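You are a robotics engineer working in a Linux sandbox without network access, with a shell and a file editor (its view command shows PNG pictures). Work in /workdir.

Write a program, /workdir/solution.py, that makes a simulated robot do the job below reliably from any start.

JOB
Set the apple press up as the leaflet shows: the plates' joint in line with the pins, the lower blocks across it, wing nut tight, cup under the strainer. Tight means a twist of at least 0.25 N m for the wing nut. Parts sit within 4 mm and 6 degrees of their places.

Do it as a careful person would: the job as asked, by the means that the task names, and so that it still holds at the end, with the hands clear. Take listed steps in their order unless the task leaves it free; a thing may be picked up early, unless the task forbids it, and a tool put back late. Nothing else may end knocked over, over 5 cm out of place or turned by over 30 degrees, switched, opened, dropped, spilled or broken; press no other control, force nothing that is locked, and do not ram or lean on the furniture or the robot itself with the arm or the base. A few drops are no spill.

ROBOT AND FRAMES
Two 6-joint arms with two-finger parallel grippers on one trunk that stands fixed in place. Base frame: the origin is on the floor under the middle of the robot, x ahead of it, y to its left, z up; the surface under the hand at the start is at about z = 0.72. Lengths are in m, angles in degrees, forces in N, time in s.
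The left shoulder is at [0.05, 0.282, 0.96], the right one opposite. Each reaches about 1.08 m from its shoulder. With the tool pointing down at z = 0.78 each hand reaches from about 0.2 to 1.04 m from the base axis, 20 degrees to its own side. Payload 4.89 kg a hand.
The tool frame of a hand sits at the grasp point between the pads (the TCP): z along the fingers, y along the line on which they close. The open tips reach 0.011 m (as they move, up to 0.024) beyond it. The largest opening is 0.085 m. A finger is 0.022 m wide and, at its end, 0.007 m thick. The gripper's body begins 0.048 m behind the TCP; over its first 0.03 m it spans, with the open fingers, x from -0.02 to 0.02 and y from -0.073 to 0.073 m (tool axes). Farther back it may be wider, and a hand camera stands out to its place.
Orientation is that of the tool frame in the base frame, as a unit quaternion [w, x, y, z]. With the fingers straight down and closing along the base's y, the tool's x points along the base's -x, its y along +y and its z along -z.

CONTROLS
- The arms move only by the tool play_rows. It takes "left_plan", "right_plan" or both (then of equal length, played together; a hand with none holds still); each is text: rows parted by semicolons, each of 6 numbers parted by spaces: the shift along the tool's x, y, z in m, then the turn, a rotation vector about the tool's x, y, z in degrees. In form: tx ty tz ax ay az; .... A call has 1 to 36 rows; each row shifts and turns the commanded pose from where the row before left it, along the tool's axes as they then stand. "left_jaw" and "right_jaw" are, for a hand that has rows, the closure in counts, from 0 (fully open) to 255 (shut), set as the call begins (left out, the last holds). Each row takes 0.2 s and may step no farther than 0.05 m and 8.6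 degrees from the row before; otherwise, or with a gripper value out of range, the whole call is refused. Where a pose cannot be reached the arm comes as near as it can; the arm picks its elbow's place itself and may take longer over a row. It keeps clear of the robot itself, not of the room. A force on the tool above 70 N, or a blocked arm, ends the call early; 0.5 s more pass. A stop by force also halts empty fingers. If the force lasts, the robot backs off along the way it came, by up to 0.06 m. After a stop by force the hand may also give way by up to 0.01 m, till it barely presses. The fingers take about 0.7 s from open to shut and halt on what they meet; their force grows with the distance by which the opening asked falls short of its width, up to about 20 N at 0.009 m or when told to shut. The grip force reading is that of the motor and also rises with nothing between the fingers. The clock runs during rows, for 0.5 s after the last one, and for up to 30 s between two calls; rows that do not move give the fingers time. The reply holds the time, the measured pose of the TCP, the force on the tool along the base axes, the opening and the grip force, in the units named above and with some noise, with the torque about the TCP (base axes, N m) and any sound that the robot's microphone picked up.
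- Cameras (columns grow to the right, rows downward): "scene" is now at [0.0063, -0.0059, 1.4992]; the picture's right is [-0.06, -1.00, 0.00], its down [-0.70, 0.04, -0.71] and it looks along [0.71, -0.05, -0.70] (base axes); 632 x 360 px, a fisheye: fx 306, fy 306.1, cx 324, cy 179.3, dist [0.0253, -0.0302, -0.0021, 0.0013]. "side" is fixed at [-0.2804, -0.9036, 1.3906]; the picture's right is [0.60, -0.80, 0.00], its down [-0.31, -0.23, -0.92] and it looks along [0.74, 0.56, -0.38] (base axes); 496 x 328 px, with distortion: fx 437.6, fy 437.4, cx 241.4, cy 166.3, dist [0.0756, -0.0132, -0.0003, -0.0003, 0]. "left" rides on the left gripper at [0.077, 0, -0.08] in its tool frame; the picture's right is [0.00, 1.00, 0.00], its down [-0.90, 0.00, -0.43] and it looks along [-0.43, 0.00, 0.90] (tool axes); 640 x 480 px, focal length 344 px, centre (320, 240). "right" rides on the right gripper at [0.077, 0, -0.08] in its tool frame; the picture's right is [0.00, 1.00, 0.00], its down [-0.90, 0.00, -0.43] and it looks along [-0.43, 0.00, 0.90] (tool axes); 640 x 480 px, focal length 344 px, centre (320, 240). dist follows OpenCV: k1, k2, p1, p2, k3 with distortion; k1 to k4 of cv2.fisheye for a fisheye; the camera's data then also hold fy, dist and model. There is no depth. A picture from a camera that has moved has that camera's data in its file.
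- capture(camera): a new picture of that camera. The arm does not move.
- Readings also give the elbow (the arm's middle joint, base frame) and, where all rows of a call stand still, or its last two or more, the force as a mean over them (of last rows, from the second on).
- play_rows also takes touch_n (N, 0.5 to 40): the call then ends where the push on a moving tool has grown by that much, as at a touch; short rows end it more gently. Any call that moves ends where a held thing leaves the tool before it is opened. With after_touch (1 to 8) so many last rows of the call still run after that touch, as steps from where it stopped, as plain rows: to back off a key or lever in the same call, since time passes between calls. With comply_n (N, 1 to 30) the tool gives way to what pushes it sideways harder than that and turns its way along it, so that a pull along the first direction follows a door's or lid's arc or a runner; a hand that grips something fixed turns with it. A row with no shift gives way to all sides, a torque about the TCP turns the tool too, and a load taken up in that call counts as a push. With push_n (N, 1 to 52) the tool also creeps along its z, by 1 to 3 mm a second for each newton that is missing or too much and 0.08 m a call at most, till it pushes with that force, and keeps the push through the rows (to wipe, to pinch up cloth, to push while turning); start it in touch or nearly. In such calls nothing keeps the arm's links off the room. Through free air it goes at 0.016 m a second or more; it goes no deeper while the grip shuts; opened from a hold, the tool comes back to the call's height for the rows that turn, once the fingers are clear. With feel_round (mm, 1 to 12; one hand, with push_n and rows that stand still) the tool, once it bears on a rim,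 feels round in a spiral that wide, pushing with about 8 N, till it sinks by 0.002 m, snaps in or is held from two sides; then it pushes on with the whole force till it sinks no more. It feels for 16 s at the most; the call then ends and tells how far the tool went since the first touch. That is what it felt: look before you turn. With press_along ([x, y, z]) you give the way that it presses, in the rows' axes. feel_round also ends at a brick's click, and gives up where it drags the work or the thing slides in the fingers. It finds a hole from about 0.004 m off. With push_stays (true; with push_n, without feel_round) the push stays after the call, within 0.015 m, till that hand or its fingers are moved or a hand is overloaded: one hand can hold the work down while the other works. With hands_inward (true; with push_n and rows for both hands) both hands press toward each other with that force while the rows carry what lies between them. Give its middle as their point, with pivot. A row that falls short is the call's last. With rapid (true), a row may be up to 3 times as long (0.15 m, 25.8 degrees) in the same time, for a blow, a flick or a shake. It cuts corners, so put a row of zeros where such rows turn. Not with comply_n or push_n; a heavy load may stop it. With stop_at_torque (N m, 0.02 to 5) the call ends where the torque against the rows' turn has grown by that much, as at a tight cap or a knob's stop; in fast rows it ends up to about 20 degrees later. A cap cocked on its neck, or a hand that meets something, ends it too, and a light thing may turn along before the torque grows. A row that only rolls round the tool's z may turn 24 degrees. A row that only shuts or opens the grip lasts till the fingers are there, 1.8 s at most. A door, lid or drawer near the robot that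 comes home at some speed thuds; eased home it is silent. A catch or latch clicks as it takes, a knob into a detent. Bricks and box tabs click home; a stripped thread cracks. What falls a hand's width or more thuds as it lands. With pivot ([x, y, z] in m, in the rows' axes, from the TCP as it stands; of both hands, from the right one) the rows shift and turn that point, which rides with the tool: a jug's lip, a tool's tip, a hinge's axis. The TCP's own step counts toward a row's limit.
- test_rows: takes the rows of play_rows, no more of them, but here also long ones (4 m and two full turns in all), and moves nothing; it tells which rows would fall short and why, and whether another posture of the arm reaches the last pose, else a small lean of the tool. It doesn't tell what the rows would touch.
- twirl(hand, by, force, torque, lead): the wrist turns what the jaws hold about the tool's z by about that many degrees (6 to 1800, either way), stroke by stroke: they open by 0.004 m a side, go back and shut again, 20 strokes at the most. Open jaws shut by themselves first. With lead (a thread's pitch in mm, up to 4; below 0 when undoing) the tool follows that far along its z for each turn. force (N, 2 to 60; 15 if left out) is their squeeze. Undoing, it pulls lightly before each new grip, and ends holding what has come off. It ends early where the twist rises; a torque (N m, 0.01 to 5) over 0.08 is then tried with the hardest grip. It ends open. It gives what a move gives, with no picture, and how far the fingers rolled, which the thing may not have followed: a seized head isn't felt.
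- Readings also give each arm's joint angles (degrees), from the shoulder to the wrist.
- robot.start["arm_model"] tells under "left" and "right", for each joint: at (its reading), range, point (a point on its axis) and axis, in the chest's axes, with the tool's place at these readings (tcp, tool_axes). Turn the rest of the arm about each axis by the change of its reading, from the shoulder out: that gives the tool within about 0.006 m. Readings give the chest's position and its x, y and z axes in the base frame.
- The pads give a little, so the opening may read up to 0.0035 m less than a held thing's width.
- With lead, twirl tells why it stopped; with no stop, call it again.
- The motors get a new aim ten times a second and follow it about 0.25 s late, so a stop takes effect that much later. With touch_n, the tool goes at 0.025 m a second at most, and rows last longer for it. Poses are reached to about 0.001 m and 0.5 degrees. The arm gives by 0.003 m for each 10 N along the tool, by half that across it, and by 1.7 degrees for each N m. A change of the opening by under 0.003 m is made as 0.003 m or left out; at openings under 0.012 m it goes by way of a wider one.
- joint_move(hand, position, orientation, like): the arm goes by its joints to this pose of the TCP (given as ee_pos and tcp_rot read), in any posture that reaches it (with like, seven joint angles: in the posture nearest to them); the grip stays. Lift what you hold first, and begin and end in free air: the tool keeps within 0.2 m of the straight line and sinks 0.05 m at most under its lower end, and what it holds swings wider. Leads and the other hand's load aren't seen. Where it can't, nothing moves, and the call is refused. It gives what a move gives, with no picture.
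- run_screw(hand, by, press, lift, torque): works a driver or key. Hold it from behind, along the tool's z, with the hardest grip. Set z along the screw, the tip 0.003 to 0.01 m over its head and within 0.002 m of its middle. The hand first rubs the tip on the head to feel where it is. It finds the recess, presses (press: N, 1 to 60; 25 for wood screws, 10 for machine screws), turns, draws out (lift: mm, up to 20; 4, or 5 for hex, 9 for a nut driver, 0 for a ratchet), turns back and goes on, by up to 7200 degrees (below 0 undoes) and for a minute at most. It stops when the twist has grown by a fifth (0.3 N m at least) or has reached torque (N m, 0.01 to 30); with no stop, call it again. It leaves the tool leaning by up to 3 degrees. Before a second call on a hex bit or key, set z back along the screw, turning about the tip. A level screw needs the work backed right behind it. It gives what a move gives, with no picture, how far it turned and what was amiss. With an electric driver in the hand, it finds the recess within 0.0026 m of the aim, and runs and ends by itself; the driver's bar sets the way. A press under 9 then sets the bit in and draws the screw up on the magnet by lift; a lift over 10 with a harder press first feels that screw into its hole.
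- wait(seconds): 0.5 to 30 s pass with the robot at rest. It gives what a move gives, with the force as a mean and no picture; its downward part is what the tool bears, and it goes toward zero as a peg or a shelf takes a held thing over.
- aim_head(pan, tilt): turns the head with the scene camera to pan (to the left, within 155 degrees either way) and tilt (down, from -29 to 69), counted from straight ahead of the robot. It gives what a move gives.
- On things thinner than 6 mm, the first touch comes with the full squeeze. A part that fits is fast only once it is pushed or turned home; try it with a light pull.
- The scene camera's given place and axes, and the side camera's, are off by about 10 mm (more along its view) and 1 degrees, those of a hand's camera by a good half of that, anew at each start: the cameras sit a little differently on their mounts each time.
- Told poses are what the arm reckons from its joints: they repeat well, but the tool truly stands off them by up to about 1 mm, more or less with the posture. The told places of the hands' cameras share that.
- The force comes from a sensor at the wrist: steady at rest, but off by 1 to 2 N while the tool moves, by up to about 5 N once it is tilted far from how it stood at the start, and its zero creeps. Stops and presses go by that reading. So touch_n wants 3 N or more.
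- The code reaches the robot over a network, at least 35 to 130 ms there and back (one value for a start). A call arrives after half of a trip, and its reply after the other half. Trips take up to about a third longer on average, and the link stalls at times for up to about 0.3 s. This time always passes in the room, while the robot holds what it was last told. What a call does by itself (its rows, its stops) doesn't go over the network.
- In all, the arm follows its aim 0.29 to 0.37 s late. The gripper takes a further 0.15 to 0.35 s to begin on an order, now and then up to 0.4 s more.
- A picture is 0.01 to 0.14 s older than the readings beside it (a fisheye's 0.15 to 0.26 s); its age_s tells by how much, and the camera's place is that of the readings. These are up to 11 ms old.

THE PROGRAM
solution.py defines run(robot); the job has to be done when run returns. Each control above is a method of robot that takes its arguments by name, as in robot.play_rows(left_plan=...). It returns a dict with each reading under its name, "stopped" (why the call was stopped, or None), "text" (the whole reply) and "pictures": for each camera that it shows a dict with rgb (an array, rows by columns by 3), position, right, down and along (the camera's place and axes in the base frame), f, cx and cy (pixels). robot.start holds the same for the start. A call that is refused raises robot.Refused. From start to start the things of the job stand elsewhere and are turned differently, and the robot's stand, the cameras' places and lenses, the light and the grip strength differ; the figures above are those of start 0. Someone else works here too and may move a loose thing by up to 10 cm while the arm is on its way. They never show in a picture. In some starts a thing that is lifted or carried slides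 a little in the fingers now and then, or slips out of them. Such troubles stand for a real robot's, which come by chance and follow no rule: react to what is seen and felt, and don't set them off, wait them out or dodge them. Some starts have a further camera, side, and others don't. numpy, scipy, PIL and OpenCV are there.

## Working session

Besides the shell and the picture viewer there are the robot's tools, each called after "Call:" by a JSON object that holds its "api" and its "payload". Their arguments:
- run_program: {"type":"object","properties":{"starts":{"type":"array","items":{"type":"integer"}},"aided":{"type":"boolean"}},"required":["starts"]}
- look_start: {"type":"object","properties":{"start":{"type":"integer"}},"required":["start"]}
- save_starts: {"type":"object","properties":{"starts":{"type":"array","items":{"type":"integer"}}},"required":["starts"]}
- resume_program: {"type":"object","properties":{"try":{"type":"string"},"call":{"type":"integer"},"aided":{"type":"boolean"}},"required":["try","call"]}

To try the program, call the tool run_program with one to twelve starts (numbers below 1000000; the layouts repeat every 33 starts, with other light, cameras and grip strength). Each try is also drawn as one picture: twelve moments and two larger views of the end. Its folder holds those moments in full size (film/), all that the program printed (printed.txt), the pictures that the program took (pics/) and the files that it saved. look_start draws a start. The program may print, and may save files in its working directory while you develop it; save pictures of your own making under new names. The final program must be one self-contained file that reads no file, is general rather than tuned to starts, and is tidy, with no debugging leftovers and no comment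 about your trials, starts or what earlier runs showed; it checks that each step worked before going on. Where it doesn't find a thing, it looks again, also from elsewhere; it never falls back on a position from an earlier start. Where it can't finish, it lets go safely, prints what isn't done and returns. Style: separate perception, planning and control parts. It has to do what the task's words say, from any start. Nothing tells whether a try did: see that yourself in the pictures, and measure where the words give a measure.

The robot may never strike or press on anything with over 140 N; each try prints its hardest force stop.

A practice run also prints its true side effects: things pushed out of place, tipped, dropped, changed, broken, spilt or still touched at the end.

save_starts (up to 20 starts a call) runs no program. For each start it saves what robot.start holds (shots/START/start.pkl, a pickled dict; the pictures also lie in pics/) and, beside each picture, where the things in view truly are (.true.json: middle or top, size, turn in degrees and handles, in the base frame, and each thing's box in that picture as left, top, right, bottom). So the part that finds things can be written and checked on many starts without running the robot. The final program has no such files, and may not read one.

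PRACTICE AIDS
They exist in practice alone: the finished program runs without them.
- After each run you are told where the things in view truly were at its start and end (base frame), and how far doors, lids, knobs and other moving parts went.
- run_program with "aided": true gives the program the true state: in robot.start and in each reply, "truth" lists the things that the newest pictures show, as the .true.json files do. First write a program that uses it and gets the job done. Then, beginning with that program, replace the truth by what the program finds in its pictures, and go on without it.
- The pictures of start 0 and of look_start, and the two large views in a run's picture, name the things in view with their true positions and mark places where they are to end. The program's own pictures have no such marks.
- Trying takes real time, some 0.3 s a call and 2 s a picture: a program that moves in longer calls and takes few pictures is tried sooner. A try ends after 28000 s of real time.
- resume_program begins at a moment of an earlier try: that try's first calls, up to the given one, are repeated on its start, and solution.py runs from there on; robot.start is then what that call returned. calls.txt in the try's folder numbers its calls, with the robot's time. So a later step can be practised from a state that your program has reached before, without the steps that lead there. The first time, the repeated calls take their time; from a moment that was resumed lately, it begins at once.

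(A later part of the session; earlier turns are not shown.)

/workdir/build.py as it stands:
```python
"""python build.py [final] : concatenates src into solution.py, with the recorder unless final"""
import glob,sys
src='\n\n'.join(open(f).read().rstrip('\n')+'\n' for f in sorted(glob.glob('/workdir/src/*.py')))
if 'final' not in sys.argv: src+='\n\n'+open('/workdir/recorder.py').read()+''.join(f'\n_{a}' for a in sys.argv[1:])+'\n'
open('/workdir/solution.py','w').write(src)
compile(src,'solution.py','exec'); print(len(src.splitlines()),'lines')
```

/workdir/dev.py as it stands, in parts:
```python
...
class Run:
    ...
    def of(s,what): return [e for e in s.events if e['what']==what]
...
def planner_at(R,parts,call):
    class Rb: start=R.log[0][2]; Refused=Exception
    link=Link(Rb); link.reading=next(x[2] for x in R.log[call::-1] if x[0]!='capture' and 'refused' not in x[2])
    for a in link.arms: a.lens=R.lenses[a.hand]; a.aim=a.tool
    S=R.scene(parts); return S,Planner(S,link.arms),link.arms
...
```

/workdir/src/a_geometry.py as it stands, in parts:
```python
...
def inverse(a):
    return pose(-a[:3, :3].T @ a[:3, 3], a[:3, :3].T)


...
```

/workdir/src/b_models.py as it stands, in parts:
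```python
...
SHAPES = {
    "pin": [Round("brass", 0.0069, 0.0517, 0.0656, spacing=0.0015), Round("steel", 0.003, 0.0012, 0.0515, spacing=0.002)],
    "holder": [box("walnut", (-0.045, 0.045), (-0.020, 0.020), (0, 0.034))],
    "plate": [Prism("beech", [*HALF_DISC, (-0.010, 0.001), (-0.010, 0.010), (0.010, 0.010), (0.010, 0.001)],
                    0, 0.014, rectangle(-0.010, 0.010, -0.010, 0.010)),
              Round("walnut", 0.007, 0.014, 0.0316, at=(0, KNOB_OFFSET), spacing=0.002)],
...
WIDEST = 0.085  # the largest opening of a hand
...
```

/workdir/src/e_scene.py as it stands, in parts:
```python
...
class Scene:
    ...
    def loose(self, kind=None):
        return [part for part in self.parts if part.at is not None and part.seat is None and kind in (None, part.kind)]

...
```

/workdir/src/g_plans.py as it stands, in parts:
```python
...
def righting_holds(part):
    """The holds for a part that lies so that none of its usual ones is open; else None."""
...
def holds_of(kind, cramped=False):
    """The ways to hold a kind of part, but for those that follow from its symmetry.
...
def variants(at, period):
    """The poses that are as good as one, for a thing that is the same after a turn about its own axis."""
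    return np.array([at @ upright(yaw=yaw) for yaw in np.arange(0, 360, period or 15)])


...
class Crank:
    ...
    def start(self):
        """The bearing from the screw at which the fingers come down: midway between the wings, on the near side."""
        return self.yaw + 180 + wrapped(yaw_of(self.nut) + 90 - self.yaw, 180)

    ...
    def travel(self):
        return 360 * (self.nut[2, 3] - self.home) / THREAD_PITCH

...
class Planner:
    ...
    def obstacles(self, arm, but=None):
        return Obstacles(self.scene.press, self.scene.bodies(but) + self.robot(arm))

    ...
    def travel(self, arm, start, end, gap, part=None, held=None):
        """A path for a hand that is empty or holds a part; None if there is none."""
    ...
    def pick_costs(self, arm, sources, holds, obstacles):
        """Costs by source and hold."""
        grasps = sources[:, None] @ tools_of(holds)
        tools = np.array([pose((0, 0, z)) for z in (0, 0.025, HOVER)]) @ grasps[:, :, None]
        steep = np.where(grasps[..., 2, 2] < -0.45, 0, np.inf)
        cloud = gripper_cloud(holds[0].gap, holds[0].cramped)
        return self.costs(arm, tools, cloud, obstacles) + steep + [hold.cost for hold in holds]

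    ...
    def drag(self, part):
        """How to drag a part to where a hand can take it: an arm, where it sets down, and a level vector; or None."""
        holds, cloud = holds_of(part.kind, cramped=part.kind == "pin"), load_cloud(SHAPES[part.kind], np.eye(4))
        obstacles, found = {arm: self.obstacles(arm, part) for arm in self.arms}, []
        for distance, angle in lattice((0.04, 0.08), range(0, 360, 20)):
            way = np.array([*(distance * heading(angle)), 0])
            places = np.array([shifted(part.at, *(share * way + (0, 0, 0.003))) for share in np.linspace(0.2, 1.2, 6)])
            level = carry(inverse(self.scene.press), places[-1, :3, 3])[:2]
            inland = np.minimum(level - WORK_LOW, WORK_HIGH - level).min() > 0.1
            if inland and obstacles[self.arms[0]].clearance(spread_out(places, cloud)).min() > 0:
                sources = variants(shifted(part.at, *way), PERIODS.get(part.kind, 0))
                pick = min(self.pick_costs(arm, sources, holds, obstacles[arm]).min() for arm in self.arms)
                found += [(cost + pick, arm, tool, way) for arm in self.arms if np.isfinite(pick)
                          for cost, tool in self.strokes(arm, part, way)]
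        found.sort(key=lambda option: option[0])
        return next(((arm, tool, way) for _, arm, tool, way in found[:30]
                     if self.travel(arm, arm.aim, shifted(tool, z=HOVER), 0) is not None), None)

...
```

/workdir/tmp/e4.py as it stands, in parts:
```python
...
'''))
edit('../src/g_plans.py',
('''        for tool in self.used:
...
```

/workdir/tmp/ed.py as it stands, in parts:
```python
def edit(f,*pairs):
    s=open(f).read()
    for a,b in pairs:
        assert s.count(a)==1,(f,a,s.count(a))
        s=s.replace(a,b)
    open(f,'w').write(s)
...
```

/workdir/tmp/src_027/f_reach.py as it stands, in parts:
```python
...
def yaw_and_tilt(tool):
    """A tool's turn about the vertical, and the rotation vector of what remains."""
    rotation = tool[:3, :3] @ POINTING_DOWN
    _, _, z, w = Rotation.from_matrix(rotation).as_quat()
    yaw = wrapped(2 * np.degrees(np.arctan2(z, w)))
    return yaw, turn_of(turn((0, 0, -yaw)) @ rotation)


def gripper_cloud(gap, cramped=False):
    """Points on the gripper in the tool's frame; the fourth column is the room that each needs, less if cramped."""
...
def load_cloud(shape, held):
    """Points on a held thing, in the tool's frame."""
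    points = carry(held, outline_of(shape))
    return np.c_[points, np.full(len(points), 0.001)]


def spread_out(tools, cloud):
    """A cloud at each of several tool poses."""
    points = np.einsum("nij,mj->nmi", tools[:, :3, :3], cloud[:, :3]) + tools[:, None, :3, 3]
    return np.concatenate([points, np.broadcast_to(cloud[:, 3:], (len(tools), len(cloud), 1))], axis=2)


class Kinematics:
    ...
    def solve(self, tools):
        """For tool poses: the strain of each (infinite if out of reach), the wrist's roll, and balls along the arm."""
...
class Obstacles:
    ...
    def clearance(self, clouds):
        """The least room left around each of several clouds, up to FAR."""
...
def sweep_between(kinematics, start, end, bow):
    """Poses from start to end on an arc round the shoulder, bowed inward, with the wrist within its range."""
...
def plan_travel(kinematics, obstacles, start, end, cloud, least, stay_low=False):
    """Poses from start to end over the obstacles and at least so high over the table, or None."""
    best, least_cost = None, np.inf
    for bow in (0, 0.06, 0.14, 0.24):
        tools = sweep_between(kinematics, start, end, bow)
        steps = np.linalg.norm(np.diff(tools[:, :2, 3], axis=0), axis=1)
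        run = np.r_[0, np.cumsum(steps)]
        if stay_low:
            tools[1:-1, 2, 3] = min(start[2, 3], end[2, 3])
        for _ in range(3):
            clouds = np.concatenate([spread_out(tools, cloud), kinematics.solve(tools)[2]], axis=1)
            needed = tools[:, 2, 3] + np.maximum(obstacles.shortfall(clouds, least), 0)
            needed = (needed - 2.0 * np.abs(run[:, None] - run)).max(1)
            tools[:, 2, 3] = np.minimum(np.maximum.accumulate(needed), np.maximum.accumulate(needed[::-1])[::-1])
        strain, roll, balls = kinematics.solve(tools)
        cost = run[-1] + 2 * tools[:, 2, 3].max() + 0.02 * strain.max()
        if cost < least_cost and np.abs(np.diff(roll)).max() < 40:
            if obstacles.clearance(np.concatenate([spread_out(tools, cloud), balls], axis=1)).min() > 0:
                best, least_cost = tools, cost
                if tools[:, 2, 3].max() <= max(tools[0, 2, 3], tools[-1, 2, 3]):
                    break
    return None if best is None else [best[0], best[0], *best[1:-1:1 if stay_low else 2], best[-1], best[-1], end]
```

```bash
cd /workdir; cut -c1-170 runs/028_start20/debug.txt | grep -v anchor | head -50; cat > tmp/t1.py <<'E'
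import sys; sys.path.insert(0,'/workdir')
from dev import *
for run,call in (('028_start3',259),('028_start20',None)):
    R=Run(run); e=R.of('search')[-1]; call=e['call']
    S,P,arms=planner_at(R,e['parts'],call)
    arm=arms[1]
    print(run,call,arm.aim[:3,3],yaw_and_tilt(arm.aim),arm.kinematics.solve(arm.aim[None])[:2], arm.link.reading['right_joint angles'])
    ob=P.obstacles(arm)
    print('clear',ob.clearance(np.concatenate([spread_out(arm.aim[None],gripper_cloud(.085)),arm.kinematics.solve(arm.aim[None])[2]],axis=1)))
    print(P.travel(arm,arm.aim,P.homes[arm],WIDEST) is None)
    for bow in (0,.06):
        tools=sweep_between(arm.kinematics,arm.aim,P.homes[arm],bow); s,r,b=arm.kinematics.solve(tools); print(s.round(1),r.round(), ob.clearance(np.concatenate([spread_out(tools,gripper_cloud(.085)),b],axis=1)).round(3))
E
python tmp/t1.py
```

```text
[24] calibrated 4 0.75 [ 2.19  1.85 -2.54  0.51 -0.67  0.54 -0.91 -3.69  0.36 -0.05]
[53] calibrated 6 0.74 [ 3.35  4.66  0.84  0.37  0.13 -0.44 -0.33 -1.35 -1.67  0.04]
[53] missing []
[53] plan left the wing nut 0.53 lean 0  [269. -94.  -0.] [ 0. -0. -5.]
[62] TIP nut [269. -94. 183.] [  4. 113.  78.]
[65] let go 0.0 [268. -94. 212.] [  7. 180.   0.]
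[68] Trying again: the part has slipped out of the fingers.
[88]    examine [225. -71.   0.] [  -0.    0. -103.] [85, 88] [225. -71.  -1.] [  -0.   -0. -103.]
[88] search nut True [75, 78, 85, 88] [225. -71.  -1.] [  -0.   -0. -103.]
[88] plan left the wing nut 1.14 lean 12 cramped [225. -71.  -1.] [-0.  0. 77.]
[97] TIP nut [226. -69. 125.] [-58.  99.  33.]
[100] let go 0.0 [226. -69. 156.] [  87. -145.    9.]
[103] Trying again: the part has slipped out of the fingers.
[117]    examine [218.  18.  -0.] [ 0.  0. 89.] [114, 117] [220.  18.  -1.] [-0.  0. 89.]
[117] search nut True [108, 111, 114, 117] [220.  18.  -1.] [-0.  0. 89.]
[117] plan left the wing nut 1.41 lean 6 cramped [220.  18.  -1.] [-0.  0. 89.]
[129]    held 1 False 0.52 [1.  0.  1.8] [-0.2 -0.1 -0.3]
[141]    lower the wing nut True [-0.2 -1.2 -2. ]
[143]    sits 0.22 [0. 0. 0.] [  0.   0. -70.] miss 0.0
[143] plan right the strainer 1.82 lean 20  [266. 183.  -0.] [-0.  0. 90.]
[156] TIP strainer [266. 181. 304.] [  56.  -82. -143.]
[159] let go 0.0 [267. 179. 332.] [-117.  116.   21.]
[162] Trying again: the part has slipped out of the fingers.
[162] Trying again: the right arm has no way there.
[162] Trying again: the right arm has no way there.
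[162] Trying again: the right arm has no way there.
[162] Giving up: no strainer was found.
[162] Traceback (most recent call last):
  File "solution.py", line 2504, in run
    job.work()
    ~~~~~~~~^^
  File "solution.py", line 2455, in work
    self.advance()
    ~~~~~~~~~~~~^^
  File "solution.py", line 2623, in advancing
    advance(self)
    ~~~~~~~^^^^^^
  File "solution.py", line 2471, in advance
    raise Hopeless(f"no {seats[0].kind} was found")
<run_path>.Hopeless: no strainer was found

[162] Not done: the strainer is not in place; the cup is not in place.
[162] wall 520 cpu 140
028_start3 259 [ 0.9929 -0.3061  1.0682] (np.float64(-15.058527195101476), array([ -0.04552949, -19.88117104,  -0.        ])) (array([inf]), array([14.2871305])) [0.1, 67.7, 0.0, 1.1, 88.1, 95.2, 14.2]
clear [0.012]
True
[inf 1.4 0.4 0.  0.  0.  0.  0.  0.  0.  0.  0.  0.  0.  0.  0.  0.  0.  0.  0.  0.  0.  0.  0.  0.  0.  0.  0.  0.  0.  0.  0.  0.  0.  0.  0.  0.  0.  0. ] [14. 14. 14. 14. 14. 14. 14. 13. 13. 13. 13. 13. 12. 12. 12. 12. 11. 11. 11. 11. 10. 10. 10.  9.  9.  8.  8.  7.  7.  6.  6.  5.  5.  4.  3.  2.  1.  1. -1.] [0.012 0.012 0.012 0.012 0.012 0.012 0.012 0.012 0.012 0.012 0.012 0.012 0.012 0.012 0.012 0.012 0.012 0.012 0.012 0.012 0.012 0.012 0.012 0.012 0.012 0.012 0.012 0.012 0.012 0.012 0.012 0.012 0.012
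 0.012 0.012 0.012 0.012 0.012 0.012]
[inf 0.7 0.  0.  0.  0.  0.  0.  0.  0.  0.  0.  0.  0.  0.  0.  0.  0.  0.  0.  0.  0.  0.  0.  0.  0.  0.  0.  0.  0.  0.  0.  0.  0.  0.  0.  0.  0.  0.  0.  0.  0.  0.  0.  0. ] [14. 14. 14. 14. 14. 13. 13. 13. 13. 13. 13. 12. 12. 12. 12. 11. 11. 11. 11. 10. 10. 10.  9.  9.  9.  8.  8.  8.  7.  7.  6.  6.  5.  5.  4.  4.  3.  3.  2.  2.  1.  1.  0. -0. -1.] [0.012 0.012 0.012 0.012 0.012 0.012 0.012 0.012 0.012 0.012 0.012 0.012 0.012 0.012 0.012 0.012 0.012 0.012 0.012 0.012 0.012 0.012 0.012 0.012 0.012 0.012 0.012 0.012 0.012 0.012 0.012 0.012 0.012
 0.012 0.012 0.012 0.012 0.012 0.012 0.012 0.012 0.012 0.012 0.012 0.012]
028_start20 162 [ 0.9163 -0.021   1.0528] (np.float64(0.5822691707555236), array([ -0.33352044, -20.27986983,  -0.        ])) (array([inf]), array([16.79859151])) [18.5, 68.1, 0.0, 2.7, 90.2, 96.3, 16.8]
clear [0.012]
True
[inf 1.3 0.3 0.  0.  0.  0.  0.  0.  0.  0.  0.  0.  0.  0.  0.  0.  0.  0.  0.  0.  0.  0.  0.  0.  0.  0.  0.  0.  0.  0.  0.  0.  0.  0.  0.  0.  0.  0. ] [17. 17. 16. 16. 16. 16. 16. 15. 15. 15. 15. 14. 14. 14. 14. 13. 13. 13. 12. 12. 12. 11. 11. 10. 10.  9.  9.  8.  8.  7.  6.  6.  5.  4.  3.  3.  2.  1. -1.] [0.012 0.012 0.012 0.012 0.012 0.012 0.012 0.012 0.012 0.012 0.012 0.012 0.012 0.012 0.012 0.012 0.012 0.012 0.012 0.012 0.012 0.012 0.012 0.012 0.012 0.012 0.012 0.012 0.012 0.012 0.012 0.012 0.012
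 0.012 0.012 0.012 0.012 0.012 0.012]
[inf 0.6 0.  0.  0.  0.  0.  0.  0.  0.  0.  0.  0.  0.  0.  0.  0.  0.  0.  0.  0.  0.  0.  0.  0.  0.  0.  0.  0.  0.  0.  0.  0.  0.  0.  0.  0.  0.  0.  0.  0.  0.  0.  0.  0. ] [17. 17. 16. 16. 16. 16. 16. 15. 15. 15. 15. 14. 14. 14. 13. 13. 13. 13. 12. 12. 11. 11. 11. 10. 10.  9.  9.  9.  8.  8.  7.  7.  6.  6.  5.  5.  4.  3.  3.  2.  2.  1.  0. -0. -1.] [0.012 0.012 0.012 0.012 0.012 0.012 0.012 0.012 0.012 0.012 0.012 0.012 0.012 0.012 0.012 0.012 0.012 0.012 0.012 0.012 0.012 0.012 0.012 0.012 0.012 0.012 0.012 0.012 0.012 0.012 0.012 0.012 0.012
 0.012 0.012 0.012 0.012 0.012 0.012 0.012 0.012 0.012 0.012 0.012 0.012]
```

```bash
cd /workdir/tmp; cat > e1.py <<'E'
from ed import *
edit('../src/f_reach.py',
("""    best, least_cost = None, np.inf
    for bow""","""    best, least_cost = None, np.inf
    overstretched = np.isinf(kinematics.solve(start[None])[0][0])
    for bow"""),
("cost = run[-1] + 2 * tools[:, 2, 3].max() + 0.02 * strain.max()","cost = run[-1] + 2 * tools[:, 2, 3].max() + 0.02 * strain[min(3 * overstretched, len(run) - 1):].max()"))
edit('../src/g_plans.py',
("""        holds, cloud = holds_of(part.kind, cramped=part.kind == "pin"), load_cloud(SHAPES[part.kind], np.eye(4))
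""","""        holds = righting_holds(part) or holds_of(part.kind, cramped=part.kind == "pin")
        cloud = load_cloud(SHAPES[part.kind], np.eye(4))
"""))
E
cat ed.py; python e1.py; cd ..; cat > tmp/t2.py <<'E'
import sys; sys.path.insert(0,'/workdir')
from dev import *
for run in ('028_start1','028_start5'):
    R=Run(run); e=R.of('drag')[0]; call=e['call']
    S,P,arms=planner_at(R,e['parts'],call)
    nut=S.loose('nut')[0]; print((inverse(S.press)@nut.at).round(3))
    holds=righting_holds(nut); src=variants(nut.at,180)
    for a in arms: print(a.hand,P.pick_costs(a,src,holds,P.obstacles(a,nut)).round(1))
    t=time.time(); d=P.drag(nut); print(None if d is None else (d[0].hand,d[1].round(3),d[2]),time.time()-t)
E
python tmp/t2.py; grep -v anchor runs/028_start5/debug.txt | head -30
```

```text
def edit(f,*pairs):
    s=open(f).read()
    for a,b in pairs:
        assert s.count(a)==1,(f,a,s.count(a))
        s=s.replace(a,b)
    open(f,'w').write(s)
def between(f,a,b,new):
    s=open(f).read(); i=s.index(a); j=s.index(b,i) if b else len(s)
    open(f,'w').write(s[:i]+new+s[j:])
[[-0.271 -0.069 -0.96   0.116]
 [-0.925 -0.255  0.28  -0.13 ]
 [-0.265  0.964  0.005  0.014]
 [ 0.     0.     0.     1.   ]]
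left [[inf inf inf inf inf inf inf inf inf inf inf inf inf inf inf inf inf inf inf inf inf inf inf inf inf]
 [inf inf inf inf inf inf inf inf inf inf inf inf inf inf inf inf inf inf inf inf inf inf inf inf inf]]
right [[inf inf inf inf inf inf inf inf inf inf inf inf inf inf inf inf inf inf inf inf inf inf inf inf inf]
 [inf inf inf inf inf inf inf inf inf inf inf inf inf inf inf inf inf inf inf inf inf inf inf inf inf]]
('left', array([[-0.878,  0.478,  0.   ,  0.53 ],
       [ 0.478,  0.878,  0.   , -0.045],
       [ 0.   ,  0.   , -1.   ,  0.757],
       [ 0.   ,  0.   ,  0.   ,  1.   ]]), array([-0.07517541,  0.02736161,  0.        ])) 3.217881917953491
[[-0.962 -0.268  0.042 -0.131]
 [ 0.042  0.006  0.999 -0.144]
 [-0.268  0.963  0.005  0.014]
 [ 0.     0.     0.     1.   ]]
left [[inf inf inf inf inf inf inf inf inf inf inf inf inf inf inf inf inf inf inf inf inf inf inf inf inf]
 [inf inf inf inf inf inf inf inf inf inf inf inf inf inf inf inf inf inf inf inf inf inf inf inf inf]]
right [[inf inf inf inf inf inf inf inf inf inf inf inf inf inf inf inf inf inf inf inf inf inf inf inf inf]
 [inf inf inf inf inf inf inf inf inf inf inf inf inf inf inf inf inf inf inf inf inf inf inf inf inf]]
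('right', array([[-0.937, -0.348,  0.   ,  0.758],
       [-0.348,  0.937,  0.   ,  0.075],
       [ 0.   ,  0.   , -1.   ,  0.778],
       [ 0.   ,  0.   ,  0.   ,  1.   ]]), array([-0.07517541, -0.02736161,  0.        ])) 1.2299816608428955
[30] calibrated 6 0.71 [ 4.28  4.23 -6.7   0.45 -0.03  0.09 -1.   -5.38  0.14 -0.15]
[60] calibrated 6 0.78 [-4.12 -1.43 -8.05  0.12 -0.11  0.16  0.29 -0.03 -0.52  0.16]
[60] missing []
[60] plan right the wing nut 0.85 lean 20  [  56. -187.   -0.] [  0.   0. 101.]
[72] TIP nut [  55. -189.  264.] [-72.  64. 101.]
[75] let go 0.0 [  55. -189.  294.] [-128.  105.   23.]
[78] Trying again: the part has slipped out of the fingers.
[90]    examine [ -43. -198.   15.] [ 93. -12.  16.] [87, 90] [ -43. -198.   15.] [ 90. -11.  15.]
[90] search nut True [81, 84, 87, 90] [ -43. -198.   15.] [ 90. -11.  15.]
[90] plan left the nut on a free spot 4.74 lean 35 cramped [ -43. -198.   15.] [  14.  118. -117.]
[105]    held 1 False 0.78 [-0.5 -0.9  0.2] [-0.2  0.6 -0.2]
[112]    lower the nut on a free spot True [ 0.3 -0.  -0.3]
[116]    sits 0.88 [-0.2  0.  -0.5] [0.  0.1 0.2] miss 0.14
[116] plan right the wing nut 1.0 lean 20  [  40. -210.   -0.] [  0.  -0. 150.]
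[128] let go 0.0 [  44. -210.  256.] [-145.   37.   49.]
[131] Trying again: the part has slipped out of the fingers.
[144]    examine [-130. -144.   16.] [-15. 117. 116.] [141, 144] [-131. -144.   14.] [-14. 118. 118.]
[144] search nut True [134, 137, 141, 144] [-131. -144.   14.] [-14. 118. 118.]
[144] Dragging nut [-131. -144.   14.] [-14. 118. 118.]
[144] Trying again: there is no way to take the nut.
[156]    examine [-130. -144.   14.] [-14. 117. 120.] [153, 156] [-131. -144.   14.] [-14. 118. 118.]
[156] search nut True [147, 150, 153, 156] [-131. -144.   14.] [-14. 118. 118.]
[156] Dragging nut [-131. -144.   14.] [-14. 118. 118.]
[156] Trying again: there is no way to take the nut.
[168]    examine [-130. -144.   15.] [-13. 117. 121.] [165, 168] [-131. -144.   14.] [-14. 118. 118.]
[168] search nut True [159, 162, 165, 168] [-131. -144.   14.] [-14. 118. 118.]
[168] Dragging nut [-131. -144.   14.] [-14. 118. 118.]
[168] Trying again: there is no way to take the nut.
[180]    examine [-130. -144.   14.] [-13. 117. 121.] [177, 180] [-131. -144.   14.] [-13. 118. 118.]
[180] search nut True [171, 174, 177, 180] [-131. -144.   14.] [-13. 118. 118.]
```

```bash
cd /workdir; python build.py
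```

```text
2639 lines
```

Call:
{"api": "run_program", "payload": {"starts": [33,34,35,36,37,38,39,40,41,42,43,44], "aided": true}}

```text
start 33: the program ran to its end; ended at 918 s after 444 calls; force stops 0; side effects: none; picture: runs/029_start33/film.png
truly, at the start (base frame, m): basket pin middle [0.783, 0.406, 0.757], turned -104.0 degrees; basket pin middle [0.83, 0.394, 0.757], turned -104.0 degrees; half plate middle [0.766, 0.18, 0.736], turned 20.0 degrees; half plate middle [0.613, 0.311, 0.736], turned 61.0 degrees; oak block middle [0.844, -0.537, 0.731], turned -167.0 degrees; oak block middle [0.555, -0.504, 0.731], turned 47.0 degrees; oak block middle [0.694, -0.405, 0.731], turned -3.0 degrees; oak block middle [0.579, -0.232, 0.731], turned 24.0 degrees; iron pressure disc middle [0.9, 0.2, 0.729], turned 95.0 degrees; brass washer middle [0.834, -0.405, 0.724], turned 68.0 degrees; little strainer middle [0.912, -0.131, 0.73], turned 156.0 degrees; green enamel cup middle [0.612, -0.146, 0.744], turned -67.0 degrees; wing nut middle [0.61, -0.061, 0.735], turned 19.0 degrees
truly, at the end (base frame, m): basket pin middle [0.787, -0.091, 0.858], turned -124.0 degrees; basket pin middle [0.787, 0.081, 0.858], turned 172.0 degrees; half plate middle [0.82, -0.005, 0.881], turned -91.0 degrees; half plate middle [0.755, -0.005, 0.881], turned 90.0 degrees; oak block middle [0.788, -0.038, 0.89], turned 180.0 degrees; oak block middle [0.82, -0.004, 0.912], turned 90.0 degrees; oak block middle [0.787, 0.029, 0.89], turned 0.0 degrees; oak block middle [0.754, -0.004, 0.912], turned 90.0 degrees; iron pressure disc middle [0.787, -0.005, 0.932], turned 67.0 degrees; brass washer middle [0.788, -0.005, 0.945], turned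 127.0 degrees; little strainer middle [0.787, -0.147, 0.799], turned -144.0 degrees; green enamel cup middle [0.788, -0.148, 0.756], turned -37.0 degrees; wing nut middle [0.787, -0.005, 0.965], turned 32.0 degrees
[179] Trying again: the block was not in the fingers.
[444] The press is set up.

start 34: the program ran to its end; ended at 1237 s after 528 calls; force stops 0; side effects: none; picture: runs/029_start34/film.png
truly, at the start (base frame, m): basket pin middle [0.546, 0.425, 0.757], turned -111.0 degrees; basket pin middle [0.59, 0.408, 0.757], turned -111.0 degrees; half plate middle [0.655, 0.228, 0.736], turned 6.0 degrees; half plate middle [0.733, 0.363, 0.736], turned 4.0 degrees; oak block middle [0.676, -0.429, 0.731], turned -12.0 degrees; oak block middle [0.452, -0.094, 0.731], turned 102.0 degrees; oak block middle [0.661, -0.521, 0.731], turned 64.0 degrees; oak block middle [0.733, -0.314, 0.731], turned 118.0 degrees; iron pressure disc middle [0.484, 0.302, 0.729], turned -109.0 degrees; brass washer middle [0.686, -0.189, 0.724], turned 84.0 degrees; little strainer middle [0.64, -0.297, 0.73], turned 166.0 degrees; green enamel cup middle [0.52, -0.344, 0.744], turned -136.0 degrees; wing nut middle [0.486, 0.013, 0.735], turned -32.0 degrees
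truly, at the end (base frame, m): basket pin middle [0.687, -0.041, 0.858], turned 171.0 degrees; basket pin middle [0.687, 0.131, 0.858], turned 175.0 degrees; half plate middle [0.655, 0.044, 0.881], turned 90.0 degrees; half plate middle [0.719, 0.045, 0.881], turned -90.0 degrees; oak block middle [0.688, 0.013, 0.89], turned 0.0 degrees; oak block middle [0.654, 0.046, 0.912], turned 90.0 degrees; oak block middle [0.72, 0.045, 0.912], turned 90.0 degrees; oak block middle [0.687, 0.078, 0.89], turned -180.0 degrees; iron pressure disc middle [0.688, 0.045, 0.932], turned 174.0 degrees; brass washer middle [0.688, 0.046, 0.945], turned 25.0 degrees; little strainer middle [0.687, -0.097, 0.799], turned 31.0 degrees; green enamel cup middle [0.687, -0.098, 0.756], turned 0.0 degrees; wing nut middle [0.687, 0.045, 0.965], turned 35.0 degrees
[251] Trying again: the part has slipped out of the fingers.
[417] Trying again: the part has slipped out of the fingers.
[472] Trying again: the strainer has not stayed where it was put.
[528] The press is set up.

start 35: the program ran to its end; ended at 941 s after 443 calls; force stops 0; side effects: none; picture: runs/029_start35/film.png
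truly, at the start (base frame, m): basket pin middle [0.564, 0.315, 0.757], turned -82.0 degrees; basket pin middle [0.612, 0.322, 0.757], turned -82.0 degrees; half plate middle [0.888, -0.004, 0.736], turned 143.0 degrees; half plate middle [0.588, 0.161, 0.736], turned 12.0 degrees; oak block middle [0.725, -0.338, 0.731], turned 168.0 degrees; oak block middle [0.588, -0.537, 0.731], turned 133.0 degrees; oak block middle [0.71, -0.251, 0.731], turned 134.0 degrees; oak block middle [0.594, -0.326, 0.731], turned -171.0 degrees; iron pressure disc middle [0.839, 0.46, 0.729], turned 145.0 degrees; brass washer middle [0.65, -0.45, 0.724], turned -97.0 degrees; little strainer middle [0.717, -0.492, 0.73], turned 171.0 degrees; green enamel cup middle [0.548, -0.441, 0.744], turned 102.0 degrees; wing nut middle [0.836, -0.354, 0.735], turned -97.0 degrees
truly, at the end (base frame, m): basket pin middle [0.737, -0.091, 0.858], turned -149.0 degrees; basket pin middle [0.737, 0.081, 0.858], turned 173.0 degrees; half plate middle [0.77, -0.006, 0.881], turned -90.0 degrees; half plate middle [0.705, -0.006, 0.881], turned 90.0 degrees; oak block middle [0.738, -0.039, 0.89], turned -180.0 degrees; oak block middle [0.704, -0.006, 0.912], turned -90.0 degrees; oak block middle [0.769, -0.004, 0.912], turned -90.0 degrees; oak block middle [0.737, 0.027, 0.89], turned 180.0 degrees; iron pressure disc middle [0.738, -0.006, 0.932], turned 100.0 degrees; brass washer middle [0.737, -0.005, 0.945], turned -53.0 degrees; little strainer middle [0.736, -0.148, 0.799], turned -143.0 degrees; green enamel cup middle [0.738, -0.148, 0.756], turned -136.0 degrees; wing nut middle [0.737, -0.005, 0.965], turned -150.0 degrees
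[443] The press is set up.

start 36: the program ran to its end; ended at 1201 s after 521 calls; force stops 0; side effects: none; picture: runs/029_start36/film.png
truly, at the start (base frame, m): basket pin middle [0.78, 0.241, 0.757], turned -83.0 degrees; basket pin middle [0.828, 0.247, 0.757], turned -83.0 degrees; half plate middle [0.785, 0.165, 0.736], turned 2.0 degrees; half plate middle [0.612, 0.07, 0.736], turned -74.0 degrees; oak block middle [0.555, -0.407, 0.731], turned 105.0 degrees; oak block middle [0.931, -0.555, 0.731], turned 128.0 degrees; oak block middle [0.885, -0.3, 0.731], turned 6.0 degrees; oak block middle [0.746, -0.376, 0.731], turned -113.0 degrees; iron pressure disc middle [0.989, 0.399, 0.729], turned -6.0 degrees; brass washer middle [0.668, -0.069, 0.724], turned -120.0 degrees; little strainer middle [0.822, -0.417, 0.73], turned 21.0 degrees; green enamel cup middle [0.645, -0.165, 0.744], turned 176.0 degrees; wing nut middle [0.632, -0.341, 0.735], turned 47.0 degrees
truly, at the end (base frame, m): basket pin middle [0.837, 0.08, 0.858], turned -154.0 degrees; basket pin middle [0.837, -0.091, 0.858], turned -76.0 degrees; half plate middle [0.806, -0.005, 0.881], turned 90.0 degrees; half plate middle [0.869, -0.005, 0.881], turned -90.0 degrees; oak block middle [0.871, -0.005, 0.912], turned -90.0 degrees; oak block middle [0.838, -0.039, 0.89], turned 180.0 degrees; oak block middle [0.836, 0.028, 0.89], turned 0.0 degrees; oak block middle [0.805, -0.004, 0.912], turned -90.0 degrees; iron pressure disc middle [0.837, -0.006, 0.932], turned -23.0 degrees; brass washer middle [0.837, -0.006, 0.945], turned -143.0 degrees; little strainer middle [0.838, -0.149, 0.799], turned 66.0 degrees; green enamel cup middle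 [0.838, -0.148, 0.756], turned -153.0 degrees; wing nut middle [0.837, -0.005, 0.965], turned 29.0 degrees
[182] Trying again: the plate has shifted too far in the fingers.
[245] Trying again: the part has slipped out of the fingers.
[418] Trying again: the part has slipped out of the fingers.
[521] The press is set up.

start 37: the program ran to its end; ended at 963 s after 443 calls; force stops 0; side effects: none; picture: runs/029_start37/film.png
truly, at the start (base frame, m): basket pin middle [0.723, 0.264, 0.757], turned -108.0 degrees; basket pin middle [0.769, 0.249, 0.757], turned -108.0 degrees; half plate middle [0.968, 0.404, 0.736], turned -50.0 degrees; half plate middle [0.929, 0.063, 0.736], turned -68.0 degrees; oak block middle [0.599, -0.595, 0.731], turned 59.0 degrees; oak block middle [0.865, -0.366, 0.731], turned 55.0 degrees; oak block middle [0.753, -0.261, 0.731], turned 63.0 degrees; oak block middle [0.738, -0.427, 0.731], turned -82.0 degrees; iron pressure disc middle [0.512, 0.27, 0.729], turned -71.0 degrees; brass washer middle [0.72, -0.556, 0.724], turned -122.0 degrees; little strainer middle [0.63, -0.454, 0.73], turned -94.0 degrees; green enamel cup middle [0.541, -0.134, 0.744], turned 22.0 degrees; wing nut middle [0.615, -0.271, 0.735], turned 32.0 degrees
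truly, at the end (base frame, m): basket pin middle [0.737, 0.081, 0.858], turned 136.0 degrees; basket pin middle [0.737, -0.091, 0.858], turned -171.0 degrees; half plate middle [0.704, -0.005, 0.881], turned 90.0 degrees; half plate middle [0.769, -0.004, 0.881], turned -90.0 degrees; oak block middle [0.77, -0.004, 0.912], turned 91.0 degrees; oak block middle [0.705, -0.004, 0.912], turned 90.0 degrees; oak block middle [0.737, 0.028, 0.89], turned 0.0 degrees; oak block middle [0.738, -0.037, 0.89], turned 0.0 degrees; iron pressure disc middle [0.737, -0.004, 0.932], turned -83.0 degrees; brass washer middle [0.738, -0.005, 0.945], turned -47.0 degrees; little strainer middle [0.737, -0.147, 0.799], turned -47.0 degrees; green enamel cup middle [0.737, -0.147, 0.756], turned 68.0 degrees; wing nut middle [0.737, -0.005, 0.965], turned 30.0 degrees
[282] Trying again: the part has slipped out of the fingers.
[443] The press is set up.

start 38: the program ran to its end; ended at 1067 s after 490 calls; force stops 0; side effects: none; picture: runs/029_start38/film.png
truly, at the start (base frame, m): basket pin middle [0.813, 0.275, 0.757], turned -82.0 degrees; basket pin middle [0.86, 0.281, 0.757], turned -82.0 degrees; half plate middle [0.993, 0.19, 0.736], turned 12.0 degrees; half plate middle [0.739, 0.175, 0.736], turned -91.0 degrees; oak block middle [0.769, -0.631, 0.731], turned -85.0 degrees; oak block middle [0.664, -0.514, 0.731], turned -61.0 degrees; oak block middle [0.633, -0.186, 0.731], turned -174.0 degrees; oak block middle [0.688, -0.328, 0.731], turned -43.0 degrees; iron pressure disc middle [0.755, 0.41, 0.729], turned 123.0 degrees; brass washer middle [0.837, -0.491, 0.724], turned 168.0 degrees; little strainer middle [0.948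, -0.493, 0.73], turned 164.0 degrees; green enamel cup middle [0.863, -0.396, 0.744], turned 69.0 degrees; wing nut middle [0.701, -0.11, 0.735], turned 11.0 degrees
truly, at the end (base frame, m): basket pin middle [0.887, 0.031, 0.858], turned -158.0 degrees; basket pin middle [0.887, -0.141, 0.858], turned -80.0 degrees; half plate middle [0.854, -0.056, 0.881], turned 90.0 degrees; half plate middle [0.92, -0.056, 0.881], turned -90.0 degrees; oak block middle [0.921, -0.055, 0.912], turned 91.0 degrees; oak block middle [0.855, -0.055, 0.912], turned 90.0 degrees; oak block middle [0.889, -0.088, 0.89], turned -180.0 degrees; oak block middle [0.888, -0.022, 0.89], turned 0.0 degrees; iron pressure disc middle [0.886, -0.055, 0.932], turned 97.0 degrees; brass washer middle [0.887, -0.055, 0.945], turned -161.0 degrees; little strainer middle [0.887, -0.198, 0.799], turned -136.0 degrees; green enamel cup middle [0.888, -0.199, 0.756], turned 97.0 degrees; wing nut middle [0.887, -0.055, 0.965], turned -27.0 degrees
[157] Trying again: the part has slipped out of the fingers.
[193] Trying again: the part has slipped out of the fingers.
[490] The press is set up.

start 39: the program ran to its end; ended at 936 s after 418 calls; force stops 0; side effects: none; picture: runs/029_start39/film.png
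truly, at the start (base frame, m): basket pin middle [0.786, 0.477, 0.757], turned -72.0 degrees; basket pin middle [0.832, 0.492, 0.757], turned -72.0 degrees; half plate middle [0.966, 0.271, 0.736], turned 22.0 degrees; half plate middle [0.533, 0.261, 0.736], turned -156.0 degrees; oak block middle [0.745, -0.248, 0.731], turned 72.0 degrees; oak block middle [0.619, -0.443, 0.731], turned -97.0 degrees; oak block middle [0.643, -0.257, 0.731], turned 127.0 degrees; oak block middle [0.514, -0.027, 0.731], turned 167.0 degrees; iron pressure disc middle [0.756, 0.647, 0.729], turned 0.0 degrees; brass washer middle [0.896, 0.098, 0.724], turned 144.0 degrees; little strainer middle [0.858, -0.308, 0.73], turned 148.0 degrees; green enamel cup middle [0.498, -0.199, 0.744], turned 139.0 degrees; wing nut middle [0.845, -0.202, 0.735], turned 75.0 degrees
truly, at the end (base frame, m): basket pin middle [0.738, 0.231, 0.858], turned 171.0 degrees; basket pin middle [0.737, 0.059, 0.858], turned -153.0 degrees; half plate middle [0.705, 0.145, 0.881], turned 90.0 degrees; half plate middle [0.77, 0.145, 0.881], turned -90.0 degrees; oak block middle [0.771, 0.146, 0.912], turned 91.0 degrees; oak block middle [0.705, 0.146, 0.912], turned 90.0 degrees; oak block middle [0.737, 0.112, 0.89], turned 180.0 degrees; oak block middle [0.737, 0.178, 0.89], turned 180.0 degrees; iron pressure disc middle [0.737, 0.145, 0.932], turned -61.0 degrees; brass washer middle [0.738, 0.145, 0.945], turned 89.0 degrees; little strainer middle [0.738, 0.003, 0.799], turned -166.0 degrees; green enamel cup middle [0.738, 0.004, 0.756], turned -117.0 degrees; wing nut middle [0.737, 0.145, 0.965], turned 29.0 degrees
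[418] The press is set up.

start 40: the program ran to its end; ended at 1285 s after 532 calls; force stops 1, the hardest at 81 N; side effects: none; picture: runs/029_start40/film.png
truly, at the start (base frame, m): basket pin middle [0.777, 0.281, 0.757], turned -73.0 degrees; basket pin middle [0.822, 0.295, 0.757], turned -73.0 degrees; half plate middle [0.988, -0.01, 0.736], turned 133.0 degrees; half plate middle [0.813, 0.163, 0.736], turned -109.0 degrees; oak block middle [0.687, -0.5, 0.731], turned -118.0 degrees; oak block middle [0.626, -0.624, 0.731], turned -161.0 degrees; oak block middle [0.546, -0.18, 0.731], turned 149.0 degrees; oak block middle [0.982, -0.459, 0.731], turned -20.0 degrees; iron pressure disc middle [0.597, 0.155, 0.729], turned -176.0 degrees; brass washer middle [0.851, -0.299, 0.724], turned 92.0 degrees; little strainer middle [0.769, -0.575, 0.73], turned 30.0 degrees; green enamel cup middle [0.704, -0.336, 0.744], turned 132.0 degrees; wing nut middle [0.597, -0.455, 0.735], turned 90.0 degrees
truly, at the end (base frame, m): basket pin middle [0.787, 0.031, 0.858], turned 114.0 degrees; basket pin middle [0.787, -0.141, 0.858], turned -82.0 degrees; half plate middle [0.819, -0.055, 0.881], turned -90.0 degrees; half plate middle [0.755, -0.055, 0.881], turned 90.0 degrees; oak block middle [0.82, -0.055, 0.912], turned -89.0 degrees; oak block middle [0.754, -0.056, 0.912], turned -90.0 degrees; oak block middle [0.788, -0.023, 0.89], turned 180.0 degrees; oak block middle [0.788, -0.088, 0.89], turned 0.0 degrees; iron pressure disc middle [0.786, -0.054, 0.932], turned 122.0 degrees; brass washer middle [0.787, -0.055, 0.945], turned 152.0 degrees; little strainer middle [0.787, -0.198, 0.799], turned 90.0 degrees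; green enamel cup middle [0.788, -0.197, 0.756], turned -136.0 degrees; wing nut middle [0.787, -0.055, 0.965], turned -166.0 degrees
[63] Trying again: the part has slipped out of the fingers.
[75] Dragging pin [-343.  -63.    2.] [-84.  52.  88.]
[83] Trying again: stopped in row 1 (left hand): the force on the tool passed its limit at 81 N (the readings are from after the stop); the commanded pose is now the measured one.
[97] Dragging pin [-346.  -59.    3.] [-84.  53.  88.]
[493] Trying again: the part has slipped out of the fingers.
[532] The press is set up.

start 41: the program ran to its end; ended at 915 s after 435 calls; force stops 0; side effects: none; picture: runs/029_start41/film.png
truly, at the start (base frame, m): basket pin middle [0.665, 0.168, 0.757], turned -64.0 degrees; basket pin middle [0.708, 0.19, 0.757], turned -64.0 degrees; half plate middle [0.551, -0.092, 0.736], turned 26.0 degrees; half plate middle [0.824, 0.364, 0.736], turned 10.0 degrees; oak block middle [0.781, -0.516, 0.731], turned -179.0 degrees; oak block middle [0.678, -0.575, 0.731], turned 101.0 degrees; oak block middle [0.536, -0.328, 0.731], turned -102.0 degrees; oak block middle [0.885, -0.666, 0.731], turned 98.0 degrees; iron pressure disc middle [1.028, 0.104, 0.729], turned 94.0 degrees; brass washer middle [0.737, -0.329, 0.724], turned 62.0 degrees; little strainer middle [0.89, -0.421, 0.73], turned 71.0 degrees; green enamel cup middle [0.785, -0.406, 0.744], turned 108.0 degrees; wing nut middle [0.596, -0.21, 0.735], turned 179.0 degrees; pin holder middle [0.687, 0.179, 0.737], turned 26.0 degrees
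truly, at the end (base frame, m): basket pin middle [0.787, -0.019, 0.858], turned -116.0 degrees; basket pin middle [0.787, -0.191, 0.858], turned 11.0 degrees; half plate middle [0.755, -0.105, 0.881], turned 90.0 degrees; half plate middle [0.82, -0.106, 0.881], turned -90.0 degrees; oak block middle [0.788, -0.072, 0.89], turned 180.0 degrees; oak block middle [0.788, -0.138, 0.89], turned -180.0 degrees; oak block middle [0.754, -0.105, 0.912], turned -89.0 degrees; oak block middle [0.82, -0.105, 0.912], turned -89.0 degrees; iron pressure disc middle [0.787, -0.105, 0.932], turned 98.0 degrees; brass washer middle [0.787, -0.105, 0.945], turned 173.0 degrees; little strainer middle [0.788, -0.249, 0.799], turned 115.0 degrees; green enamel cup middle [0.788, -0.248, 0.756], turned 138.0 degrees; wing nut middle [0.787, -0.105, 0.965], turned -159.0 degrees
[435] The press is set up.

start 42: the program ran to its end; ended at 1032 s after 467 calls; force stops 0; side effects: none; picture: runs/029_start42/film.png
truly, at the start (base frame, m): basket pin middle [0.784, 0.328, 0.757], turned -124.0 degrees; basket pin middle [0.824, 0.301, 0.757], turned -124.0 degrees; half plate middle [1.054, 0.256, 0.736], turned -36.0 degrees; half plate middle [0.66, 0.466, 0.736], turned -58.0 degrees; oak block middle [0.822, -0.479, 0.731], turned -134.0 degrees; oak block middle [0.554, -0.44, 0.731], turned -92.0 degrees; oak block middle [0.583, -0.157, 0.731], turned -72.0 degrees; oak block middle [0.734, -0.223, 0.731], turned 119.0 degrees; iron pressure disc middle [0.835, 0.592, 0.729], turned 5.0 degrees; brass washer middle [0.973, -0.259, 0.724], turned 50.0 degrees; little strainer middle [0.798, -0.398, 0.73], turned -80.0 degrees; green enamel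 cup middle [0.986, -0.174, 0.744], turned 86.0 degrees; wing nut middle [0.587, 0.054, 0.735], turned 8.0 degrees
truly, at the end (base frame, m): basket pin middle [0.787, 0.009, 0.858], turned -179.0 degrees; basket pin middle [0.787, 0.181, 0.858], turned 116.0 degrees; half plate middle [0.754, 0.095, 0.881], turned 90.0 degrees; half plate middle [0.82, 0.095, 0.881], turned -90.0 degrees; oak block middle [0.821, 0.096, 0.912], turned -90.0 degrees; oak block middle [0.754, 0.095, 0.912], turned 90.0 degrees; oak block middle [0.787, 0.062, 0.89], turned 0.0 degrees; oak block middle [0.787, 0.127, 0.89], turned -180.0 degrees; iron pressure disc middle [0.787, 0.095, 0.932], turned -57.0 degrees; brass washer middle [0.788, 0.094, 0.945], turned 54.0 degrees; little strainer middle [0.787, -0.049, 0.799], turned 25.0 degrees; green enamel cup middle [0.787, -0.048, 0.756], turned 100.0 degrees; wing nut middle [0.787, 0.095, 0.965], turned -15.0 degrees
[150] Trying again: the plate was not in the fingers.
[467] The press is set up.

start 43: the program ran to its end; ended at 1001 s after 474 calls; force stops 0; side effects: none; picture: runs/029_start43/film.png
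truly, at the start (base frame, m): basket pin middle [0.658, 0.365, 0.757], turned -111.0 degrees; basket pin middle [0.702, 0.347, 0.757], turned -111.0 degrees; half plate middle [0.742, 0.21, 0.736], turned -45.0 degrees; half plate middle [0.767, 0.471, 0.736], turned 1.0 degrees; oak block middle [0.798, -0.276, 0.731], turned 68.0 degrees; oak block middle [0.57, -0.435, 0.731], turned 6.0 degrees; oak block middle [0.783, -0.482, 0.731], turned -145.0 degrees; oak block middle [0.857, -0.394, 0.731], turned -15.0 degrees; iron pressure disc middle [1.021, 0.101, 0.729], turned -160.0 degrees; brass washer middle [0.781, -0.574, 0.724], turned 130.0 degrees; little strainer middle [0.876, -0.307, 0.73], turned 172.0 degrees; green enamel cup middle [0.632, -0.087, 0.744], turned -44.0 degrees; wing nut middle [0.684, -0.282, 0.735], turned 105.0 degrees
truly, at the end (base frame, m): basket pin middle [0.787, 0.082, 0.858], turned 135.0 degrees; basket pin middle [0.787, -0.091, 0.858], turned -126.0 degrees; half plate middle [0.819, -0.004, 0.881], turned -90.0 degrees; half plate middle [0.755, -0.005, 0.881], turned 90.0 degrees; oak block middle [0.82, -0.004, 0.912], turned 90.0 degrees; oak block middle [0.755, -0.004, 0.912], turned 91.0 degrees; oak block middle [0.788, 0.029, 0.89], turned -180.0 degrees; oak block middle [0.788, -0.037, 0.89], turned 0.0 degrees; iron pressure disc middle [0.787, -0.005, 0.932], turned -145.0 degrees; brass washer middle [0.787, -0.004, 0.945], turned -170.0 degrees; little strainer middle [0.787, -0.148, 0.799], turned -143.0 degrees; green enamel cup middle [0.788, -0.146, 0.756], turned -29.0 degrees; wing nut middle [0.787, -0.005, 0.965], turned -147.0 degrees
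[474] The press is set up.

start 44: the program ran to its end; ended at 1037 s after 457 calls; force stops 0; side effects: none; picture: runs/029_start44/film.png
truly, at the start (base frame, m): basket pin middle [0.732, 0.165, 0.757], turned -69.0 degrees; basket pin middle [0.777, 0.182, 0.757], turned -69.0 degrees; half plate middle [0.57, -0.135, 0.736], turned 62.0 degrees; half plate middle [1.053, 0.044, 0.736], turned -136.0 degrees; oak block middle [0.755, -0.627, 0.731], turned -173.0 degrees; oak block middle [0.58, -0.61, 0.731], turned -36.0 degrees; oak block middle [0.847, -0.56, 0.731], turned 3.0 degrees; oak block middle [0.613, -0.338, 0.731], turned 177.0 degrees; iron pressure disc middle [0.887, 0.313, 0.729], turned -151.0 degrees; brass washer middle [0.913, -0.359, 0.724], turned -145.0 degrees; little strainer middle [0.893, -0.486, 0.73], turned -5.0 degrees; green enamel cup middle [0.762, -0.376, 0.744], turned -19.0 degrees; wing nut middle [0.631, -0.391, 0.735], turned 1.0 degrees
truly, at the end (base frame, m): basket pin middle [0.787, -0.02, 0.858], turned -135.0 degrees; basket pin middle [0.787, -0.191, 0.858], turned -8.0 degrees; half plate middle [0.756, -0.104, 0.881], turned 90.0 degrees; half plate middle [0.82, -0.105, 0.881], turned -90.0 degrees; oak block middle [0.755, -0.105, 0.912], turned -90.0 degrees; oak block middle [0.821, -0.104, 0.912], turned 90.0 degrees; oak block middle [0.788, -0.072, 0.89], turned 0.0 degrees; oak block middle [0.788, -0.138, 0.89], turned 180.0 degrees; iron pressure disc middle [0.788, -0.104, 0.932], turned 178.0 degrees; brass washer middle [0.788, -0.105, 0.945], turned -97.0 degrees; little strainer middle [0.788, -0.248, 0.799], turned 41.0 degrees; green enamel cup middle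 [0.789, -0.247, 0.756], turned 11.0 degrees; wing nut middle [0.787, -0.105, 0.965], turned 22.0 degrees
[155] Trying again: the part has slipped out of the fingers.
[457] The press is set up.
```

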